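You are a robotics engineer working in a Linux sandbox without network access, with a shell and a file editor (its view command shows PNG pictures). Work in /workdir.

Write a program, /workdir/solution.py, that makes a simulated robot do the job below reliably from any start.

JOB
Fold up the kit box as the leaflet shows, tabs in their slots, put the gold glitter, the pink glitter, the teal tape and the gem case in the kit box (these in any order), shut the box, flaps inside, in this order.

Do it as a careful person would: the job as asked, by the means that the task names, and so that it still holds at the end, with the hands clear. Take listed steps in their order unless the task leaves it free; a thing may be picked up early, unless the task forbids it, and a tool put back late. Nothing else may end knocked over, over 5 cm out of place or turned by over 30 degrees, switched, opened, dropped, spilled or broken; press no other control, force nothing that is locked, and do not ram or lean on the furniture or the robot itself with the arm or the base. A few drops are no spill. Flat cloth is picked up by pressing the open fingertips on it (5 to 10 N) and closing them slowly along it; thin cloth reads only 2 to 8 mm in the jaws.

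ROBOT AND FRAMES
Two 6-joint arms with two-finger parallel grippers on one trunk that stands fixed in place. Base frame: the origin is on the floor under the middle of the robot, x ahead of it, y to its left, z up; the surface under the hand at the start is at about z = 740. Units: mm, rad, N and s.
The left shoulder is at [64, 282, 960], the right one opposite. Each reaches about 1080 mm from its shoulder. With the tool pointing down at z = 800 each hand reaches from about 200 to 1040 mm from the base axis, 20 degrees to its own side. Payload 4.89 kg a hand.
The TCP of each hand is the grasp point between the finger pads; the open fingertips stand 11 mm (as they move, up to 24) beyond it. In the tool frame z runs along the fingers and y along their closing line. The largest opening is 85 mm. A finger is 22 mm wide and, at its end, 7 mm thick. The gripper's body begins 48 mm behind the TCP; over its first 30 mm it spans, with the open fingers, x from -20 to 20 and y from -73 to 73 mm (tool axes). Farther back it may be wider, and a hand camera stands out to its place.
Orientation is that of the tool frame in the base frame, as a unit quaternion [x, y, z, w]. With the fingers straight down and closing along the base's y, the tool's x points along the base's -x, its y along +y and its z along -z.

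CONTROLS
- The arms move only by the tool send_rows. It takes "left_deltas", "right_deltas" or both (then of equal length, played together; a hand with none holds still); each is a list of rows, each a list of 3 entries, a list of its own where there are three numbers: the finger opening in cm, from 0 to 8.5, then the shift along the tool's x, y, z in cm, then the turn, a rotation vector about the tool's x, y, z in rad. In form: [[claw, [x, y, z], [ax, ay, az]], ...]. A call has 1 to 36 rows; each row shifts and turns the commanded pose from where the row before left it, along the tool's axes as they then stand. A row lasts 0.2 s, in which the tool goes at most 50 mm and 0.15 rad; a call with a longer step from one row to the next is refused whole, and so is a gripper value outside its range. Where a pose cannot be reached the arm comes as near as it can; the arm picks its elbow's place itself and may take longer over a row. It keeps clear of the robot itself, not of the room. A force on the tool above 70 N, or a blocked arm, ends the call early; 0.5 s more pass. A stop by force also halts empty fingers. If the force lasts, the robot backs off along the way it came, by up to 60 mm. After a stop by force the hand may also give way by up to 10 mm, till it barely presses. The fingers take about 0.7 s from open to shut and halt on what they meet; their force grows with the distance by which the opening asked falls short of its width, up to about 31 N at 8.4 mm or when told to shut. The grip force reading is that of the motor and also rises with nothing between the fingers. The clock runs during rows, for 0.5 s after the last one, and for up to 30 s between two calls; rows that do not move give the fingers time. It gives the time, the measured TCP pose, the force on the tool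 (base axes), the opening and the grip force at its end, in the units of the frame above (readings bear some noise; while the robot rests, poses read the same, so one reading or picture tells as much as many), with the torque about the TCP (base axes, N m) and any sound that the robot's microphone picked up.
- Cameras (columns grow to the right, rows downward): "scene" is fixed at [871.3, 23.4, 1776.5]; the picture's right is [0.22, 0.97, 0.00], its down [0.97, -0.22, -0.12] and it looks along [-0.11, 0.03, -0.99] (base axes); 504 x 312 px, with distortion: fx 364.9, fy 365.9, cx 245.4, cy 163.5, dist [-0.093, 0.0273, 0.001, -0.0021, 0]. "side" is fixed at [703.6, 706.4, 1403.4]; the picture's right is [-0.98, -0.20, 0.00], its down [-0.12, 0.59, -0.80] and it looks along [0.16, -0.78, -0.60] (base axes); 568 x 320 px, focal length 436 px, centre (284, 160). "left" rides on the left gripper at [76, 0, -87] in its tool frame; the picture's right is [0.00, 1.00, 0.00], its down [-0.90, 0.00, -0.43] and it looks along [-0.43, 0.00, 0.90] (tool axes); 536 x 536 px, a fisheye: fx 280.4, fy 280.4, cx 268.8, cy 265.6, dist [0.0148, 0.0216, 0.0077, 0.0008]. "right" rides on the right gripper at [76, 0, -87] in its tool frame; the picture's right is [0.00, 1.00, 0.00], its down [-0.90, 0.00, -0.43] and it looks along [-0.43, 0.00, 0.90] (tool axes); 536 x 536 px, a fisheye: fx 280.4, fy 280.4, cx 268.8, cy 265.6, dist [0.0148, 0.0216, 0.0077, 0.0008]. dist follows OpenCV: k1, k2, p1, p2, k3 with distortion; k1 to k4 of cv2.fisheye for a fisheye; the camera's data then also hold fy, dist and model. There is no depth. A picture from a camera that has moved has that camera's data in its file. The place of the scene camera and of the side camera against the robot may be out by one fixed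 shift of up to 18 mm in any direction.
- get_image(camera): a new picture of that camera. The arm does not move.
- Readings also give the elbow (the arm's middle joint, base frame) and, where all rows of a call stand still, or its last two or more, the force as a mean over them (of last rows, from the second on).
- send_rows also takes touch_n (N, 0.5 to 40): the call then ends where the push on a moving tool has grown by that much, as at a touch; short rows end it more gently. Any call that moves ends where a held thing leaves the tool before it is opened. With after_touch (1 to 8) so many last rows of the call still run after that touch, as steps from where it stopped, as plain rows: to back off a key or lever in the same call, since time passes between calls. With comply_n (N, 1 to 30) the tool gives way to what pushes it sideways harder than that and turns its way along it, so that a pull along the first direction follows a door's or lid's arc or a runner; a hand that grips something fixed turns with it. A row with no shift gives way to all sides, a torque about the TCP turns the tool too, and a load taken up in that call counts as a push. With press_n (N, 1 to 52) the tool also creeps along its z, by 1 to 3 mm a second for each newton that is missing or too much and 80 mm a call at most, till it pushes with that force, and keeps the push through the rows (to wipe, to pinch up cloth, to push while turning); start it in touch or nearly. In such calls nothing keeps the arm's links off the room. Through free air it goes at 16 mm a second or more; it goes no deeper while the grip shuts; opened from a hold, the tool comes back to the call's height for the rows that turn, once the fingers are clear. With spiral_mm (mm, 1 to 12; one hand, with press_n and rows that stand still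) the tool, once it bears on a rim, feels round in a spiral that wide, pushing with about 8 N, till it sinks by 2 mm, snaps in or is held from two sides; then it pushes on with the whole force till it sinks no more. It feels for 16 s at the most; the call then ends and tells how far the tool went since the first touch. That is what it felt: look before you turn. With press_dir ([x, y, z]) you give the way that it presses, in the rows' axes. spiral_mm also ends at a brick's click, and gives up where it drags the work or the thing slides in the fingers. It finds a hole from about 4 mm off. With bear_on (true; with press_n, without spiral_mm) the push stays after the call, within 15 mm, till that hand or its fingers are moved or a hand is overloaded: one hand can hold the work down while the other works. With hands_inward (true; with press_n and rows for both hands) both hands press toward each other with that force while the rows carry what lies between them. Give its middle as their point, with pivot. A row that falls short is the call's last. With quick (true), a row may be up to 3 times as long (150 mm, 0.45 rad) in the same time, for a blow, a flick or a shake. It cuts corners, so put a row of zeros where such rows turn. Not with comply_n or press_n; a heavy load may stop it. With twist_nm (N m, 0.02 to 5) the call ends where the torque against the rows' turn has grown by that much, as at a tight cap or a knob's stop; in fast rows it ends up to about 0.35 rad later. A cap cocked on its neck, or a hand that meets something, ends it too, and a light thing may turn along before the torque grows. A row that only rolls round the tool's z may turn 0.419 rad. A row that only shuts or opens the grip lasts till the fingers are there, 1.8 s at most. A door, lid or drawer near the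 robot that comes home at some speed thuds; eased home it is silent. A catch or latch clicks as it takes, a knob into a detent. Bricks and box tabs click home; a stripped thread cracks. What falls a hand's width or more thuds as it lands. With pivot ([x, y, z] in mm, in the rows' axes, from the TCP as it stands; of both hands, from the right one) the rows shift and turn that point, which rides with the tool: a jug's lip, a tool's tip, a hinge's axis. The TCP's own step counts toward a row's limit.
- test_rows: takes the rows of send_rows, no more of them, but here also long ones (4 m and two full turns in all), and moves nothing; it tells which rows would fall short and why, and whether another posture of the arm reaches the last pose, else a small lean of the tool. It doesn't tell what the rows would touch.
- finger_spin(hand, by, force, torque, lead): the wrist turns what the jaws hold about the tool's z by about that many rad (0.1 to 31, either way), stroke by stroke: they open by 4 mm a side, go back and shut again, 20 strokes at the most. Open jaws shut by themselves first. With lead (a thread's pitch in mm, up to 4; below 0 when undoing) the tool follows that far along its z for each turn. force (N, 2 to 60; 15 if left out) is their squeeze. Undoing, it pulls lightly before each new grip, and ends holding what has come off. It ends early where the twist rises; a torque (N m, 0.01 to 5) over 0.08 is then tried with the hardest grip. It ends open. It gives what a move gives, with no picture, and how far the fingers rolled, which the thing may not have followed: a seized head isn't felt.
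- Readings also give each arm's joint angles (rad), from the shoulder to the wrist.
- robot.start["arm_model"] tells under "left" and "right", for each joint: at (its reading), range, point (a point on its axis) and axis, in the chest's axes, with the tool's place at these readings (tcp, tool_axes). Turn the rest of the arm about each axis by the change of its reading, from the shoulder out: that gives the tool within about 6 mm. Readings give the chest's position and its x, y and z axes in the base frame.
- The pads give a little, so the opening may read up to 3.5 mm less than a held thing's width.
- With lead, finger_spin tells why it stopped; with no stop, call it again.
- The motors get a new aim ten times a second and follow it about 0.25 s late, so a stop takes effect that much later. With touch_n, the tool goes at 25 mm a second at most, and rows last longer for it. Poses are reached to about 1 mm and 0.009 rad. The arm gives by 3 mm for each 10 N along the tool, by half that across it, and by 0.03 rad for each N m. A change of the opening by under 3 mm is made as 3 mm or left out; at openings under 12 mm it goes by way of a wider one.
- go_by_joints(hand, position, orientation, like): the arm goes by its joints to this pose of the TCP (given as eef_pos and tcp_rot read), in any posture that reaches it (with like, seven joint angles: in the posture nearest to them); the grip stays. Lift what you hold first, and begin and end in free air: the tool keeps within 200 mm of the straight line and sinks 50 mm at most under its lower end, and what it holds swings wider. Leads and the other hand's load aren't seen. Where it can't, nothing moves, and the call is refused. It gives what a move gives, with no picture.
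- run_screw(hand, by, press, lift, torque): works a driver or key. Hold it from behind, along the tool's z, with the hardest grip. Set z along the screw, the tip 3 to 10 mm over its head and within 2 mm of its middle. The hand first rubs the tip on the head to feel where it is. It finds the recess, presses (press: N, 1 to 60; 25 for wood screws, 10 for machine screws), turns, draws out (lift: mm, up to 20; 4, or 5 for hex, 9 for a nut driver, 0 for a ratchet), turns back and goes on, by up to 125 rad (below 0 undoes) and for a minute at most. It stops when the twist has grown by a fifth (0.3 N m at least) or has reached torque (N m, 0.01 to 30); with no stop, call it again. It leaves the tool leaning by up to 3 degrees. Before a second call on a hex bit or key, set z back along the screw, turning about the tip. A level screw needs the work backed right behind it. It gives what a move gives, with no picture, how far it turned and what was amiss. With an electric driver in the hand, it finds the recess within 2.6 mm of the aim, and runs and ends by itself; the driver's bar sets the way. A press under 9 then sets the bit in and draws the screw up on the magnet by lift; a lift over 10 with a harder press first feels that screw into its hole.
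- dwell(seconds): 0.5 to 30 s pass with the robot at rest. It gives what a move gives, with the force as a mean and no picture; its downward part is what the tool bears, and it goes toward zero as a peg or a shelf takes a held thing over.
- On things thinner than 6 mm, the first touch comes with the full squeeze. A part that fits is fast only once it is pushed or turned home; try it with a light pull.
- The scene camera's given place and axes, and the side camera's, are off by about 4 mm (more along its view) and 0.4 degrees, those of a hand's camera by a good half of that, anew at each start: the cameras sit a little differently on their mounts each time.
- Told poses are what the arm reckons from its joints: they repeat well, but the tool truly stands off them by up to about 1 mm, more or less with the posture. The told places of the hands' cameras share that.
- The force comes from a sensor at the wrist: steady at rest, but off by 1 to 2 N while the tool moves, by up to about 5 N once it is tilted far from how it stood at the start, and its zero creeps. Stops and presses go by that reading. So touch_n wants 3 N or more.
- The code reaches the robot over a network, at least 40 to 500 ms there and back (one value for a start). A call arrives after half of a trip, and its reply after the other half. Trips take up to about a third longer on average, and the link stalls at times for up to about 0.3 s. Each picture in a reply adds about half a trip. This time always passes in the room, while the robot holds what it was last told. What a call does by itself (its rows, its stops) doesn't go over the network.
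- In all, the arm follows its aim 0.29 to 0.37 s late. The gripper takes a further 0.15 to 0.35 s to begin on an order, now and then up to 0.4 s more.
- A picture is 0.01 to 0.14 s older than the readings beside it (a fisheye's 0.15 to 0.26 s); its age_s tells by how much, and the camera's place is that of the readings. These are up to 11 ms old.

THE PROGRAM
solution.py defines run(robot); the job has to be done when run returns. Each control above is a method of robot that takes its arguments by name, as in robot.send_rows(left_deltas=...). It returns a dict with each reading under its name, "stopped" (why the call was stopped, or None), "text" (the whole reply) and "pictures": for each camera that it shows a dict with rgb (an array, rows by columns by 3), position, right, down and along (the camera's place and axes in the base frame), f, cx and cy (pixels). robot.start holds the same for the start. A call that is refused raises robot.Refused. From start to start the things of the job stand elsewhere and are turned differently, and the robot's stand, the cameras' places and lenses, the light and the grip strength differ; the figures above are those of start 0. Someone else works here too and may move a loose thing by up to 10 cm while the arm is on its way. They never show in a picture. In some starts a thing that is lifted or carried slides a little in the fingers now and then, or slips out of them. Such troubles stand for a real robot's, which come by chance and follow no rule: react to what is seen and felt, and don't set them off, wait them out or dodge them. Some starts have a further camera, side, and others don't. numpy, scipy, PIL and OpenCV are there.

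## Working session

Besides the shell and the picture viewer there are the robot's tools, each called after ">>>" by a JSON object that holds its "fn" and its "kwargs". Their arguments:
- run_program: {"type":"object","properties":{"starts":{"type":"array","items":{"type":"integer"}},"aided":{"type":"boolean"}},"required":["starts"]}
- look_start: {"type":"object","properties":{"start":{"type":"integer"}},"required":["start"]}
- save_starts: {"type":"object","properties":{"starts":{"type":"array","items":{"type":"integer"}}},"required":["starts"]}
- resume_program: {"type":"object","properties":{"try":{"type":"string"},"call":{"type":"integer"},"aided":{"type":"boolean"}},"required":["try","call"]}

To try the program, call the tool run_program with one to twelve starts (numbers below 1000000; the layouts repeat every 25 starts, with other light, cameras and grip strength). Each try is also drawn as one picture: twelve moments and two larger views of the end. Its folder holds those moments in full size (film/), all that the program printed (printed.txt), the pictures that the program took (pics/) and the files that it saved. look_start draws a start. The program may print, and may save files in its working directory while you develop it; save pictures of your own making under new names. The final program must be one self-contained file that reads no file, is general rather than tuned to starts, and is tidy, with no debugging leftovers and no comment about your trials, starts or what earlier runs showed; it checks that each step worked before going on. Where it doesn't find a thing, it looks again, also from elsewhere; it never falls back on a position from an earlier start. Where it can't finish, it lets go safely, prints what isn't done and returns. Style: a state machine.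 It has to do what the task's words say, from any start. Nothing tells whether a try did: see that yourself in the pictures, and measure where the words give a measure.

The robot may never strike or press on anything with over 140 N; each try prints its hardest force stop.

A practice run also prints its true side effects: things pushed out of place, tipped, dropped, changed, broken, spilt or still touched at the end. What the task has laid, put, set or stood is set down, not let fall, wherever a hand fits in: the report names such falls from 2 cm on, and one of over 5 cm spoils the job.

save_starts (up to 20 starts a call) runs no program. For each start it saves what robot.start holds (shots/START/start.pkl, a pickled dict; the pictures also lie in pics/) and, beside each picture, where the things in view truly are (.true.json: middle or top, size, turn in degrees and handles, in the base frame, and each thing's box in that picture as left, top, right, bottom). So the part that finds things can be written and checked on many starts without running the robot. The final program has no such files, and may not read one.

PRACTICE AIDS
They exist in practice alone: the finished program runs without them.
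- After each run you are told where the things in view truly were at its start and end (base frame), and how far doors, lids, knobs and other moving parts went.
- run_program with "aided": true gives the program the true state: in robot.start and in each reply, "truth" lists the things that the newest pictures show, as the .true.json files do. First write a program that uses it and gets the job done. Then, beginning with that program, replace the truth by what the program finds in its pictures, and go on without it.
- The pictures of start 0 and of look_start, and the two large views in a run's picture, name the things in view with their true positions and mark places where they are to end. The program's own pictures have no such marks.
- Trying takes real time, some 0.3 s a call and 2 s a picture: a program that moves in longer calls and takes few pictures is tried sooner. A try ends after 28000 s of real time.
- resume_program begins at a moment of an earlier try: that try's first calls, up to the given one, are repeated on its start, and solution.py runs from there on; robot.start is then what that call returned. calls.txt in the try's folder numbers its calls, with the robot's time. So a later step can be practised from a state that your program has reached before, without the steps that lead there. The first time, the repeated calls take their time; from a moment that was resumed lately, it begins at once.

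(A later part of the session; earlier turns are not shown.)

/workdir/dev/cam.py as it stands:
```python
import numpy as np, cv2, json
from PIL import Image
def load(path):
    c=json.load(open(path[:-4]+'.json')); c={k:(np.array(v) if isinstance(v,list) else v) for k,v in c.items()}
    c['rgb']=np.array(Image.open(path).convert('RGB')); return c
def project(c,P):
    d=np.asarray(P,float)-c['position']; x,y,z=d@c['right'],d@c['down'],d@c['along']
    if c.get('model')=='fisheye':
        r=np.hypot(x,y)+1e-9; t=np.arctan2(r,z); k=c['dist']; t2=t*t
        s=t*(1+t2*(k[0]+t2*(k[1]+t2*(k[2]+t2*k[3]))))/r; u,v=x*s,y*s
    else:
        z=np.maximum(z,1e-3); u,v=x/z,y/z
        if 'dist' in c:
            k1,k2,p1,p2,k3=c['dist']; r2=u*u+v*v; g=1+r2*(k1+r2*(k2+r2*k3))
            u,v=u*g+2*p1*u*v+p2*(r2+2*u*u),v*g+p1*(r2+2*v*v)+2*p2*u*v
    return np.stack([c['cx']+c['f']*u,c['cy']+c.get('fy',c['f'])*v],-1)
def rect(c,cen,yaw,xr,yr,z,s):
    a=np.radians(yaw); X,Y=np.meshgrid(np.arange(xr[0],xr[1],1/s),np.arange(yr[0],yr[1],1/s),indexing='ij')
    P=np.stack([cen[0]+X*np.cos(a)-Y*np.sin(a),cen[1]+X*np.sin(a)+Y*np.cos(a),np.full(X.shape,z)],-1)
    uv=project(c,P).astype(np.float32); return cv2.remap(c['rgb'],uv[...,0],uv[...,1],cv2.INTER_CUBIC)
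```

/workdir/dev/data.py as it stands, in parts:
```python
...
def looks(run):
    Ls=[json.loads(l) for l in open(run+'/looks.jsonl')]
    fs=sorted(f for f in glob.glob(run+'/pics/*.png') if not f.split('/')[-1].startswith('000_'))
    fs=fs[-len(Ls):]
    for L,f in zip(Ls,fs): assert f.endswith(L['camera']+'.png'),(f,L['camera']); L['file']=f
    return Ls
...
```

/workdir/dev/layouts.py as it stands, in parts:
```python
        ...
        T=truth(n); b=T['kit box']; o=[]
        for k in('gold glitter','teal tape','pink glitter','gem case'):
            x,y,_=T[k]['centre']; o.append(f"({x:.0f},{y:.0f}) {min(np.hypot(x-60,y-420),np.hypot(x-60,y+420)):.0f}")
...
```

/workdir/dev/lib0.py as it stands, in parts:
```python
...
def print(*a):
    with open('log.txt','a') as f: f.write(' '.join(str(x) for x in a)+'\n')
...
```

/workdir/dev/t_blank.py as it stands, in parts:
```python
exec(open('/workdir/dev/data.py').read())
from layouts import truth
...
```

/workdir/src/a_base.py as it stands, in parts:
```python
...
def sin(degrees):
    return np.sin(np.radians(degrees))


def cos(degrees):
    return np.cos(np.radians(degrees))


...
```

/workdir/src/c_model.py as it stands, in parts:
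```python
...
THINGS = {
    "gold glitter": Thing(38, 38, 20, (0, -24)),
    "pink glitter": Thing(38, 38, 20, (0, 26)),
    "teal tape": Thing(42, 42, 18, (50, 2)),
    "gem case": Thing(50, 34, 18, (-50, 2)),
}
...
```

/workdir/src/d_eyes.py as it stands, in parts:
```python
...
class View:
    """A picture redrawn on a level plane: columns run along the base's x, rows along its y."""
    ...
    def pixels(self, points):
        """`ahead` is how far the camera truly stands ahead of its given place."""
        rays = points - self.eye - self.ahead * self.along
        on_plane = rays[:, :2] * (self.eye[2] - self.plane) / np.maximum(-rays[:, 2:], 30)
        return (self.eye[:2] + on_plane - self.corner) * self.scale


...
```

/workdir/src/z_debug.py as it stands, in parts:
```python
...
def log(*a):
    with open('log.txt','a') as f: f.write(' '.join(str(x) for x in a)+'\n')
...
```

View /workdir/v/b.png

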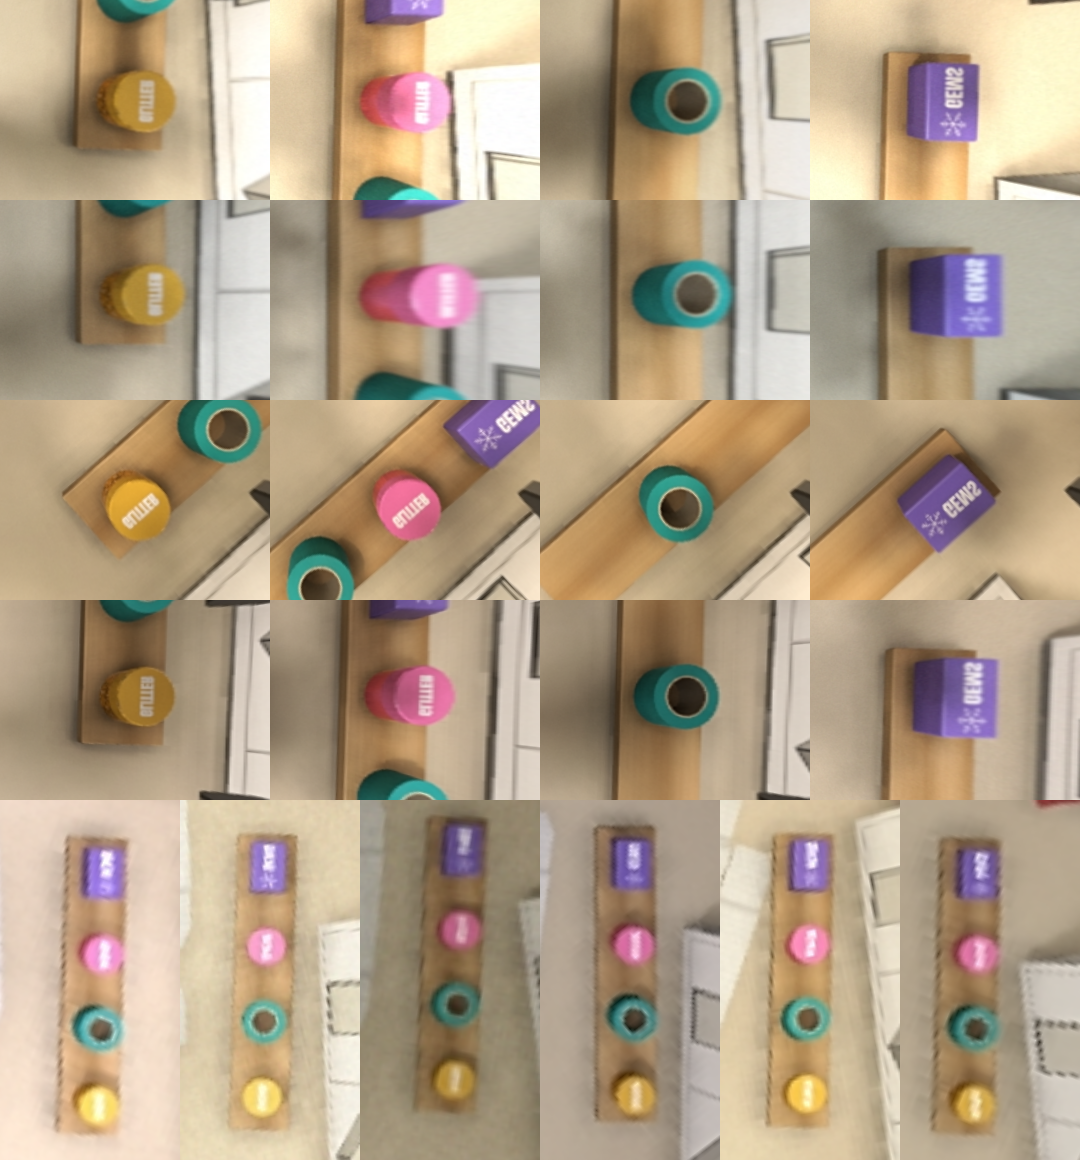

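```bash
cd /workdir; cat > dev/t_col.py <<'E'
exec(open('/workdir/dev/data.py').read())
from layouts import truth
def wb(p):
    rgb=p['rgb'].reshape(-1,3).astype(float)+8; l=rgb.max(1); k=(l>np.percentile(l,50))&(l<1.45*rgb.min(1))&(l<255); m=np.median(rgb[k]/l[k,None],0); return m/m.max()
def sil(v,t,c,yaw,grow):
    if t.length==t.width: o=np.array([(cos(a),sin(a)) for a in range(0,360,20)])*(t.length/2+grow)
    else: o=np.array([(x*(t.length/2+grow),y*(t.width/2+grow)) for x in(1,-1) for y in (1,-1)])@np.array([[cos(yaw),sin(yaw)],[-sin(yaw),cos(yaw)]])
    P=np.array([(*(q+c[:2]),c[2]+s*t.height/2) for q in o for s in(1,-1)]); m=np.zeros(v.seen.shape,np.uint8); cv2.fillConvexPoly(m,cv2.convexHull(np.round(v.pixels(P)).astype(np.int32)),1); return m>0
for n,t in THINGS.items():
    for kind in('in','ring'):
        if kind=='ring' and n!='gold glitter': continue
        R=[]
        for run in sorted(glob.glob('runs/03[457]*')):
            Ls=[L for L in looks(run) if 'pack:' in L['where'] and L['camera']!='scene']
            if len(Ls)<4: continue
            L=Ls[list(THINGS).index(n)]; p=load(L['file']); T=L['truth'][n]; c=np.array(T['centre']); v=View(p,c,60,18,1.5)
            m=sil(v,t,c,T['yaw'],-4) if kind=='in' else sil(v,t,c,0,14)&~sil(v,t,c,0,6)
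            q=np.log(v.rgb[m]/wb(p)); a,b=q[:,0]-q[:,1],q[:,2]-q[:,1]; hue=np.degrees(np.arctan2(b,a)); sat=np.hypot(a,b); k=sat>0.3 if kind=='in' else sat>0
            R.append('%d..%d/%.2f,%.2f'%(*np.percentile(hue[k],[8,92]),*np.percentile(sat[k],[25,75] if kind=='in' else [75,98])))
        print(n,kind,*R)
E
python3 dev/t_col.py
```

```text
gold glitter in -74..-70/0.71,0.77 -75..-70/0.69,0.75 -78..-71/0.77,0.84 -77..-68/0.72,0.89 -75..-68/0.71,0.77 -75..-70/0.74,0.80 -76..-65/0.69,0.82 -78..-69/0.81,0.86 -74..-69/0.69,0.75
gold glitter ring -66..-49/0.26,0.32 -59..-38/0.27,0.33 -76..-50/0.27,0.33 -94..-27/0.27,0.34 -73..-50/0.27,0.32 -71..-52/0.28,0.33 -71..112/0.26,0.31 -78..-53/0.27,0.33 -72..-43/0.26,0.31
pink glitter in 19..40/0.70,0.78 15..63/0.47,0.74 30..39/0.70,0.76 12..50/0.60,0.79 10..43/0.69,0.77 28..39/0.74,0.78 8..46/0.58,0.78 24..43/0.73,0.79 5..43/0.70,0.78
teal tape in 175..178/0.89,1.10 173..178/0.87,1.03 171..178/0.95,1.13 172..178/0.98,1.16 175..177/0.96,1.13 175..178/0.92,1.11 173..178/0.96,1.13 -53..177/0.88,1.15 173..178/0.92,1.10
gem case in 74..84/0.64,0.73 74..85/0.60,0.70 74..81/0.60,0.72 71..83/0.60,0.68 71..84/0.59,0.67 71..83/0.61,0.74 72..85/0.60,0.69 74..86/0.66,0.76 71..85/0.56,0.64
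```

```bash
cd /workdir/src; wc -l *.py; cat a_base.py b_arms.py
```

```text
   86 a_base.py
  149 b_arms.py
  106 c_model.py
  197 d_eyes.py
    9 d_truth.py
  513 e_job.py
   16 mk.py
   90 z_debug.py
 1166 total
"""Fold the kit box, put the four craft things in it and shut it.

Lengths are in mm, angles in degrees, forces in N. Work on the box is written in the box's own
frame: the origin is on the table under the middle of its floor, y points to the lid, z up, and x
to the side that is farther from the robot. The hand at the front wall's end is `front`, the hand
at the lid's end is `rear`.
"""
import re
from collections import Counter, namedtuple

import cv2
import numpy as np
from scipy.spatial.transform import Rotation

EX, EY, EZ = np.eye(3)
TABLE = 740.0
HANDS = {"left": 1, "right": -1}
FINGER = 11.0  # half of a finger's width

Pose = namedtuple("Pose", "position rotation width")


class Trouble(Exception):
    """A step did not go as it should."""


def sin(degrees):
    return np.sin(np.radians(degrees))


def cos(degrees):
    return np.cos(np.radians(degrees))


def unit(vector):
    return np.asarray(vector, float) / np.linalg.norm(vector)


def wrap(degrees):
    return (degrees + 180) % 360 - 180


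def tip_length(width):
    """How far the fingertips stand beyond the TCP at this opening."""
    return np.sqrt(57.5 ** 2 - (37 - (85.4 - min(width, 85)) / 2) ** 2) - 33


class Frame:
    """A frame on the table. Its y has the given heading; side -1 mirrors its x."""

    def __init__(self, x, y, heading, side=1):
        self.x, self.y, self.heading, self.side = x, y, heading, side
        self.origin = np.array([x, y, TABLE])
        self.axes = np.array([[side * sin(heading), cos(heading), 0],
                              [-side * cos(heading), sin(heading), 0],
                              [0, 0, 1]])

    def to_base(self, points):
        return self.origin + np.asarray(points, float) @ self.axes.T

    def from_base(self, points):
        return (np.asarray(points, float) - self.origin) @ self.axes

    def moved(self, dx=0.0, dy=0.0, turn=0.0):
        """The frame shifted along its own axes and turned about its origin."""
        x, y, _ = self.to_base([dx, dy, 0])
        return Frame(x, y, self.heading + turn, self.side)

    def steps_to(self, goal):
        """Frames on the straight way to the goal, the goal included."""
        turn = wrap(goal.heading - self.heading)
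        parts = np.linspace(0, 1, int(abs(turn) / 6) + 2)[1:]
        return [Frame(self.x + k * (goal.x - self.x), self.y + k * (goal.y - self.y),
                      self.heading + k * turn, self.side) for k in parts]

    def tool(self, tip, camera=-EX, lean=0.0, toward=None, width=0.0):
        """The pose with the middle of the fingertips at `tip` and the hand's camera on the side
        `camera`. The hand leans from the upright to the side `toward`, by default the camera's."""
        z = self.axes @ (-sin(lean) * (camera if toward is None else toward) - cos(lean) * EZ)
        x = self.axes @ camera
        x = unit(x - z * (x @ z))
        rotation = Rotation.from_matrix(np.column_stack([x, np.cross(z, x), z]))
        return Pose(self.to_base(tip) - z * tip_length(width), rotation, width)


BASE = Frame(0, 0, 90)


# ---------------------------------------------------------------------------------------- the arms

class Arms:
    """Moves the hands through poses and keeps their last readings."""

    MAX_STRETCH = 805

    def __init__(self, robot):
        self.robot = robot
        self.reading = robot.start
        self.clicks = 0
        self.aim = {}
        for hand in HANDS:
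            self.aim[hand] = self.measured(hand, min(85.0, self.opening(hand)))

    def opening(self, hand):
        return self.reading[hand + "_width"]

    def force(self, hand):
        return np.array(self.reading[hand + "_contact_force"])

    def measured(self, hand, width=None):
        return Pose(np.array(self.reading[hand + "_eef_pos"]),
                    Rotation.from_quat(self.reading[hand + "_tcp_rot"]),
                    self.aim[hand].width if width is None else width)

    def tip(self, hand):
        pose = self.measured(hand)
        return pose.position + pose.rotation.apply(EZ) * tip_length(self.opening(hand))

    @staticmethod
    def stretch(hand, pose):
        """The distance that upper arm and forearm have to span for this pose."""
        along = pose.rotation.apply(EZ)
        wrist = pose.position - 242 * along - [60, 420 * HANDS[hand], 960]
        offset = np.arcsin(min(1.0, 134 / np.hypot(wrist[0], wrist[1])))
        bearing = np.arctan2(wrist[1], wrist[0]) + HANDS[hand] * offset
        ahead = np.array([np.cos(bearing), np.sin(bearing), 0])
        wrist = wrist - 100 * unit(np.cross(along, np.cross(EZ, ahead)))
        return np.hypot(wrist @ ahead, wrist[2])

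    def reaches(self, hand, *poses):
        return all(self.stretch(hand, pose) <= self.MAX_STRETCH for pose in poses)

    def note(self, reading):
        self.reading = reading
        self.clicks += sum(line.count("click") for line in reading["text"].splitlines()
                           if line.startswith("heard"))

    def send(self, rows, **options):
        """Plays the rows; returns why they stopped early, or an empty string."""
        deltas = {hand + "_deltas": hand_rows for hand, hand_rows in rows.items()}
        self.note(self.robot.send_rows(**deltas, **options))
        if any("out of reach" in key for key in self.reading):
            return "out of reach"
        return self.reading["stopped"] or ""

    def plan(self, paths, speed, turn_rate):
        """Rows for all hands, in step with each other, and the waypoint that each row leads to."""
        rows, leads_to = {hand: [] for hand in paths}, []
        now = {hand: self.aim[hand] for hand in paths}
        for index in range(max(map(len, paths.values()))):
            goal = {hand: path[min(index, len(path) - 1)] for hand, path in paths.items()}
            shift = {hand: goal[hand].position - now[hand].position for hand in paths}
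            turn = {hand: (now[hand].rotation.inv() * goal[hand].rotation).as_rotvec()
                    for hand in paths}
            seconds = max(max(np.linalg.norm(shift[hand]) / speed,
                              np.linalg.norm(turn[hand]) / turn_rate) for hand in paths)
            count = int(seconds / 0.2) + 1
            for hand in paths:
                for k in range(count):
                    axes = now[hand].rotation * Rotation.from_rotvec(turn[hand] * k / count)
                    rows[hand].append([goal[hand].width / 10,
                                       (axes.inv().apply(shift[hand]) / count / 10).tolist(),
                                       (turn[hand] / count).tolist()])
            leads_to += [index] * count
            now = goal
        return rows, leads_to

    def move(self, paths, speed=200, rest=1, carrying=False, **options):
        """Moves each hand through its list of poses. Returns whether a touch ended the move."""
        rows, leads_to = self.plan(paths, speed, 0.65)
        for hand, path in paths.items():
            rows[hand] += [[path[-1].width / 10, [0, 0, 0], [0, 0, 0]]] * rest
        for first in range(0, len(leads_to) + rest, 36):
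            stop = self.send({hand: rows[hand][first:first + 36] for hand in paths}, **options)
            if not stop:
                continue
            number = re.search(r"row (\d+)", stop)
            row = min(first + (int(number.group(1)) - 1 if number else 0), len(leads_to) - 1)
            for hand in paths:
                self.aim[hand] = self.measured(hand, rows[hand][row][0] * 10)
            if "as much as was asked" in stop:
                return True
            if carrying or "left the tool" not in stop:
                raise Trouble(stop)
            # Card that slides off an open finger reads as a loss of grip: go on.
            remainder = {hand: path[min(leads_to[row], len(path) - 1):]
                         for hand, path in paths.items()}
            return self.move(remainder, speed, rest, **options)
        for hand, path in paths.items():
            self.aim[hand] = path[-1]
        return False

    def lower(self, paths):
        """A slow move that should touch nothing."""
        if self.move(paths, touch_n=6):
            raise Trouble("something is in the way of the fingers")

    def shifted(self, hand, offset):
        return self.aim[hand]._replace(position=self.aim[hand].position + offset)

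    def grip(self, width, *hands):
        self.move({hand: [self.aim[hand]._replace(width=width)] for hand in hands}, rest=3)

    def press(self, force, *hands, path=None):
        """Presses straight down and goes on pressing; with a path, drags what lies under the tips."""
        down = self.aim[hands[0]].rotation.inv().apply(-EZ).tolist()
        if path:
            self.move(path, speed=60, press_n=force, press_dir=down)
        else:
            self.move({hand: [self.aim[hand]] for hand in hands}, rest=4,
                      press_n=force, press_dir=down, bear_on=len(hands) == 1)
        for hand in hands:
            self.aim[hand] = self.measured(hand)

    def rise(self, height, hand):
        """Takes a hand straight up, till its tips are this high over the table."""
        for _ in range(2):
            missing = TABLE + height - self.tip(hand)[2]
            if missing > 4:
                self.move({hand: [self.shifted(hand, EZ * missing)]})
                self.settle(hand)

    def settle(self, *hands):
        """Takes over the measured pose of free hands where it has parted from the aim."""
        for hand in hands:
            pose, aim = self.measured(hand), self.aim[hand]
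            if (np.linalg.norm(pose.position - aim.position) > 1
                    or (pose.rotation.inv() * aim.rotation).magnitude() > 0.012):
                self.aim[hand] = pose

    def wait(self, seconds):
        self.note(self.robot.dwell(seconds=seconds))

    def picture(self, camera):
        return self.robot.get_image(camera=camera)["pictures"][camera]
```

```bash
cd /workdir/src; cat c_model.py d_truth.py d_eyes.py
```

```text
# ------------------------------------------------------------------------- the box and the things

Panel = namedtuple("Panel", "parent hinge outward outline")
NEAR, FAR = -1, 1


def both_halves(*corners):
    return list(corners) + [(-x, y) for x, y in reversed(corners)]


def blank_panels():
    """The panels as they lie in the flat blank, parents first."""
    panels = {
        "floor": Panel(None, (0, 0), EY, both_halves((86.5, -66.5), (86.5, 66.5))),
        "front wall": Panel("floor", (0, -66.5), -EY, both_halves((87.5, -116.5), (87.5, -66.5))),
        "wall top": Panel("front wall", (0, -116.5), -EY, both_halves((84, -123.4), (84, -116.5))),
        "inner wall": Panel("wall top", (0, -123.4), -EY, both_halves(
            (31, -170.5), (31, -173.5), (65, -173.5), (65, -170.5), (81, -170.5), (84, -123.4))),
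        "back wall": Panel("floor", (0, 66.5), EY, both_halves((87.5, 66.5), (87.5, 116.6))),
        "lid": Panel("back wall", (0, 116.6), EY, both_halves((83, 116.6), (83, 239.6))),
        "flap": Panel("lid", (0, 239.6), EY, both_halves((78, 239.6), (66, 282))),
    }
    pairs = {
        "side": (None, (86.5, 0), EX, [(86.5, -63.2), (136.5, -63.2), (136.5, 63.4), (86.5, 63.4)]),
        "front ear": ("side", (0, -63.2), -EY,
                      [(89.5, -122), (126, -122), (136, -102), (136, -63.2), (89.5, -63.2)]),
        "back ear": ("side", (0, 63.4), EY,
                     [(89.5, 63.4), (136, 63.4), (136, 100), (126, 119), (89.5, 119)]),
        "wing": ("lid", (82, 0), EX, [(82, 122), (93, 123.5), (100, 128), (110, 140), (120, 157),
                                      (125.5, 170), (125.5, 217), (82, 233)]),
    }
    for kind, (parent, hinge, outward, outline) in pairs.items():
        for end in (NEAR, FAR):
            panels[paired(kind, end)] = Panel(
                paired(parent, end) if parent == "side" else parent or "floor",
                (end * hinge[0], hinge[1]), outward * [end, 1, 1],
                [(end * x, y) for x, y in outline])
    return panels


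def paired(kind, end):
    return ("near " if end == NEAR else "far ") + kind


PANELS = blank_panels()
LOCKED_BY_TABS = ["front wall", "wall top", "inner wall"] + [
    paired(kind, end) for kind in ("side", "front ear") for end in (NEAR, FAR)]
SLOTS = [[(end * x, y, 3.1) for x, y in ((29, -61.5), (66, -61.5), (66, -57), (29, -57))]
         for end in (NEAR, FAR)]

Face = namedtuple("Face", "corners normal white")


def panel_faces(name):
    """The faces of a panel of the flat blank: both sides, and its edges, white where creased."""
    outline = np.array(PANELS[name].outline, float)
    creases = [panel for key, panel in PANELS.items()
               if panel.parent and name in (key, panel.parent)]
    faces = [Face([(*corner, z) for corner in outline], up * EZ, True) for z, up in ((0, -1), (3, 1))]
    sense = np.sign(cv2.contourArea(outline.astype(np.float32), oriented=True))
    for a, b in zip(outline, np.roll(outline, -1, 0)):
        creased = any(abs(((a + b) / 2 - crease.hinge) @ crease.outward[:2]) < 1.2
                      for crease in creases)
        faces.append(Face([(*a, 0), (*b, 0), (*b, 3), (*a, 3)],
                          sense * unit([b[1] - a[1], a[0] - b[0], 0]), creased))
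    if name == "floor":
        faces += [Face(slot, EZ, False) for slot in SLOTS]
    return faces


class Shape:
    """The faces of the card for given fold angles, in the box's frame."""

    FACES = {name: panel_faces(name) for name in PANELS}
    CORNERS = {name: np.vstack([face.corners for face in faces]) for name, faces in FACES.items()}
    NORMALS = {name: np.array([face.normal for face in faces]) for name, faces in FACES.items()}
    WHITE = [face.white for faces in FACES.values() for face in faces]
    SIZES = np.array([len(face.corners) for faces in FACES.values() for face in faces])
    FIRST = np.cumsum(SIZES) - SIZES

    def __init__(self, folds):
        placed = {None: (np.eye(3), np.zeros(3))}
        corners, normals = [], []
        for name, panel in PANELS.items():
            axis = np.cross(panel.outward, EZ)
            fold = Rotation.from_rotvec(axis * np.radians(folds[name])).as_matrix()
            hinge = np.array([*panel.hinge, 1.5])
            turn, shift = placed[panel.parent]
            turn, shift = placed[name] = turn @ fold, turn @ (hinge - fold @ hinge) + shift
            corners.append(self.CORNERS[name] @ turn.T + shift)
            normals.append(self.NORMALS[name] @ turn.T)
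        self.corners, self.normals = np.vstack(corners), np.vstack(normals)
        self.middles = np.add.reduceat(self.corners, self.FIRST) / self.SIZES[:, None]


# length, width and height, and the place in the box; the pots go in first, in the middle
Thing = namedtuple("Thing", "length width height place")
THINGS = {
    "gold glitter": Thing(38, 38, 20, (0, -24)),
    "pink glitter": Thing(38, 38, 20, (0, 26)),
    "teal tape": Thing(42, 42, 18, (50, 2)),
    "gem case": Thing(50, 34, 18, (-50, 2)),
}
BOARD = 8.0  # height of the board that the things stand on

Spot = namedtuple("Spot", "place heading")
class Eyes:
    def search_blank(s,pictures):
        return true_box(1)
    def find_box(s,pictures,box,folds):
        b=true_box(box.side); f=dict(folds); f.update(true_folds(b)); return b,f
    def find_thing(s,pictures,name):
        t=TRUTH[name]; return Spot(np.array(t['centre'][:2]),t['yaw'])


# ---------------------------------------------------------------------------------------- the eyes

def project(picture, points):
    """Pixels of points in the base frame, and whether the picture shows them."""
    offset = points - np.array(picture["position"])
    x, y, z = (offset @ np.array(picture[axis]) for axis in ("right", "down", "along"))
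    k = picture.get("dist", np.zeros(5))
    if picture.get("model") == "fisheye":
        radius = np.hypot(x, y) + 1e-9
        angle = np.arctan2(radius, z)
        gain = angle * np.polyval([*k[::-1], 1], angle ** 2) / radius
        u, v = x * gain, y * gain
    else:
        u, v = x / np.maximum(z, 1), y / np.maximum(z, 1)
        r2 = u * u + v * v
        gain = 1 + r2 * (k[0] + r2 * (k[1] + r2 * k[4]))
        u, v = (u * gain + 2 * k[2] * u * v + k[3] * (r2 + 2 * u * u),
                v * gain + 2 * k[3] * u * v + k[2] * (r2 + 2 * v * v))
    column = picture["cx"] + picture["f"] * u
    row = picture["cy"] + picture.get("fy", picture["f"]) * v
    rows, columns = picture["rgb"].shape[:2]
    shown = ((z > 0.4 * np.hypot(x, y)) & (column > 1) & (column < columns - 2)
             & (row > 1) & (row < rows - 2))
    return column.astype(np.float32), row.astype(np.float32), shown


def disc(radius):
    return cv2.getStructuringElement(cv2.MORPH_ELLIPSE, (2 * max(1, round(radius)) + 1,) * 2)


def blur(image, sigma):
    return cv2.GaussianBlur(image.astype(np.float32), (0, 0), sigma)


def blobs(mask, radius):
    """The mask without its thin lines and specks."""
    return cv2.morphologyEx(mask.astype(np.uint8), cv2.MORPH_OPEN, disc(radius))


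class View:
    """A picture redrawn on a level plane: columns run along the base's x, rows along its y."""

    def __init__(self, picture, middle, reach, height, scale):
        self.eye, self.along = np.array(picture["position"]), np.array(picture["along"])
        self.plane, self.scale, self.ahead = TABLE + height, scale, 0.0
        self.corner = np.asarray(middle[:2], float) - reach
        steps = np.arange(int(2 * reach * scale)) / scale
        x, y = np.meshgrid(self.corner[0] + steps, self.corner[1] + steps)
        self.column, self.row, self.seen = project(
            picture, np.stack([x, y, np.full_like(x, self.plane)], -1))
        self.rgb = self.redrawn(np.asarray(picture["rgb"], np.float32)) + 8

    def redrawn(self, image):
        return cv2.remap(image, self.column, self.row, cv2.INTER_LINEAR)

    def pixels(self, points):
        """`ahead` is how far the camera truly stands ahead of its given place."""
        rays = points - self.eye - self.ahead * self.along
        on_plane = rays[:, :2] * (self.eye[2] - self.plane) / np.maximum(-rays[:, 2:], 30)
        return (self.eye[:2] + on_plane - self.corner) * self.scale


class CardView(View):
    """A view in which the white card stands out by being less yellow than what is round it."""

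    def __init__(self, picture, middle, reach, scale):
        super().__init__(picture, middle, reach, 3, scale)
        rgb = np.asarray(picture["rgb"], np.float32) + 8
        light = rgb.max(2)
        other = blobs(light < 0.3 * np.percentile(light, 80), 5) | blobs(light > 2 * rgb.min(2), 4)
        if picture.get("model") == "fisheye":
            column, row = round(picture["cx"]), round(picture["cy"])
            other[row + 18:, column - 22:column + 22] = 1  # the hand's own shut fingers
        self.seen &= self.redrawn(cv2.dilate(other, disc(3))) == 0
        blue = blur(np.log(self.rgb[..., 2] / self.rgb[..., 0]), 0.7)
        light = self.rgb.max(2)
        line = light / cv2.morphologyEx(light, cv2.MORPH_CLOSE, disc(4 * scale))
        blue -= 0.17 * np.clip(3 - 4 * line, 0, 1)
        self.merit = np.zeros_like(blue)
        for sigma in 24 * scale, 7 * scale:
            around = blur(blue * self.seen, sigma) / (blur(self.seen, sigma) + 1e-4)
            blue = np.clip(blue, around - 0.12, around + 0.15)
            self.merit += np.clip((blue - around) / 0.05, -1, 1) * self.seen / 2

    def draw(self, box, shape):
        """The white of the card as it would show; higher faces hide lower ones."""
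        canvas = np.zeros(self.seen.shape, np.uint8)
        corners = np.round(self.pixels(box.to_base(shape.corners)) * 16).astype(np.int32)
        facing = ((box.from_base(self.eye) - shape.middles) * shape.normals).sum(1) > 0
        for i in np.argsort(shape.middles[:, 2]):
            if facing[i]:
                polygon = corners[shape.FIRST[i]:shape.FIRST[i] + shape.SIZES[i]]
                cv2.fillPoly(canvas, [polygon], int(shape.WHITE[i]), shift=4)
        return canvas

    def score(self, box, shape):
        return cv2.sumElems(cv2.copyTo(self.merit, self.draw(box, shape)))[0]

    def slide(self, box, shape, turns, reach):
        """The best pose among these turns and all shifts up to `reach`."""
        pad = round(reach * self.scale)
        merit = np.pad(self.merit, pad)
        best, best_score = box, -np.inf
        for turn in turns:
            drawn = self.draw(box.moved(turn=turn), shape).astype(np.float32)
            _, score, _, peak = cv2.minMaxLoc(cv2.matchTemplate(merit, drawn, cv2.TM_CCORR))
            if score > best_score:
                dx, dy = (np.array(peak) - pad) / self.scale
                best, best_score = Frame(box.x + dx, box.y + dy, box.heading + turn, box.side), score
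        return best

    def climb(self, box, shape):
        """Improves a pose by ever smaller steps."""
        ways = np.array([[1, 0, 0], [0, 1, 0], [0, 0, 0.4], [0.5, 0, 0.4]])
        best = self.score(box, shape)
        for step in 2, 1, 0.5:
            for _ in range(8):
                nearby = [box.moved(*(sign * step * way)) for sign in (1, -1) for way in ways]
                scores = [self.score(pose, shape) for pose in nearby]
                if max(scores) <= best:
                    break
                best, box = max(scores), nearby[int(np.argmax(scores))]
        return box

    def calibrate(self, box, shape):
        """Finds the camera's place along its view from the known size of the flat blank."""
        fits = []
        for self.ahead in np.arange(-12.0, 13, 1.5):
            pose = self.climb(box, shape)
            fits.append((self.score(pose, shape), self.ahead))
        self.ahead = np.mean([ahead for _, ahead in sorted(fits)[-3:]])

    def agreement(self, box, shape):
        """How well the picture bears out the drawn outline: near 1 if it does, near 0 if not."""
        drawn = self.draw(box, shape)
        rim = (cv2.morphologyEx(drawn, cv2.MORPH_GRADIENT, disc(5 * self.scale)) > 0) & self.seen
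        inside, outside = self.merit[rim & (drawn > 0)], self.merit[rim & (drawn == 0)]
        return (inside.mean() - outside.mean()) / 2 if min(inside.size, outside.size) > 200 else 0.0


class Eyes:
    """Finds the box and the things in pictures, which come as a dict by camera."""

    def __init__(self):
        self.ahead = {}

    @staticmethod
    def search_box(picture, folds):
        """The likeliest pose of the box anywhere in front of the robot, or None."""
        view, shape = CardView(picture, (780, 0), 640, 0.3), Shape(folds)
        box = view.climb(view.slide(Frame(780, 0, 0), shape, range(0, 360, 5), 450), shape)
        DEBUG['mark']=view.agreement(box, shape)
        return box if view.agreement(box, shape) > 0.25 else None

    @staticmethod
    def fit_folds(views, poses, folds, name, angles):
        """The best of these angles for a crease; the old one stays unless it is clearly beaten."""
        def merit(angle):
            shape = Shape({**folds, name: angle})
            return (sum(view.score(pose, shape) for view, pose in zip(views, poses))
                    - 1.5 * min(abs(angle - folds[name]), 25))

        folds[name] = max([folds[name], *angles], key=merit)

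    def find_box(self, pictures, box, expected, doubtful):
        """The pose and the fold angles that fit the pictures, or None. The search starts from
        what is expected; the doubtful creases are tried at all angles."""
        middle = box.to_base([0, 50, 0])
        coarse, views = ([CardView(picture, middle, 330, scale) for picture in pictures.values()]
                         for scale in (0.4, 1))
        locked = LOCKED_BY_TABS if expected["wall top"] > 80 else ()
        calibrating = not self.ahead and not any(expected.values())
        for turns, reach in (range(-4, 5, 2), 15), (range(-45, 46, 3), 130):
            folds = dict(expected)
            poses = [view.slide(box, Shape(folds), turns, reach) for view in coarse]
            for camera, view, pose in zip(pictures, views, poses):
                view.ahead = self.ahead.get(camera, 0.0)
                if calibrating:
                    view.calibrate(pose, Shape(folds))
            for _ in range(2):
                poses = [view.climb(pose, Shape(folds)) for view, pose in zip(views, poses)]
                for name in doubtful:
                    self.fit_folds(views, poses, folds, name, range(-24, 127, 6))
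                for name in PANELS:
                    if folds[name] and name not in locked:
                        self.fit_folds(views, poses, folds, name, folds[name] + np.arange(-6, 7, 2))
            shape = Shape(folds)
            poses = [view.climb(pose, shape) for view, pose in zip(views, poses)]
            marks = [view.agreement(pose, shape) for view, pose in zip(views, poses)]
            DEBUG.update(poses=poses, marks=marks, views=views, folds=folds)
            x, y, heading = np.array([(pose.x, pose.y, pose.heading) for pose in poses]).T
            if min(marks) > 0.3 and np.hypot(np.ptp(x), np.ptp(y)) < 14 and np.ptp(heading) < 4:
                self.ahead = {camera: view.ahead for camera, view in zip(pictures, views)}
                return Frame(x.mean(), y.mean(), heading.mean(), box.side), folds
        return None
```

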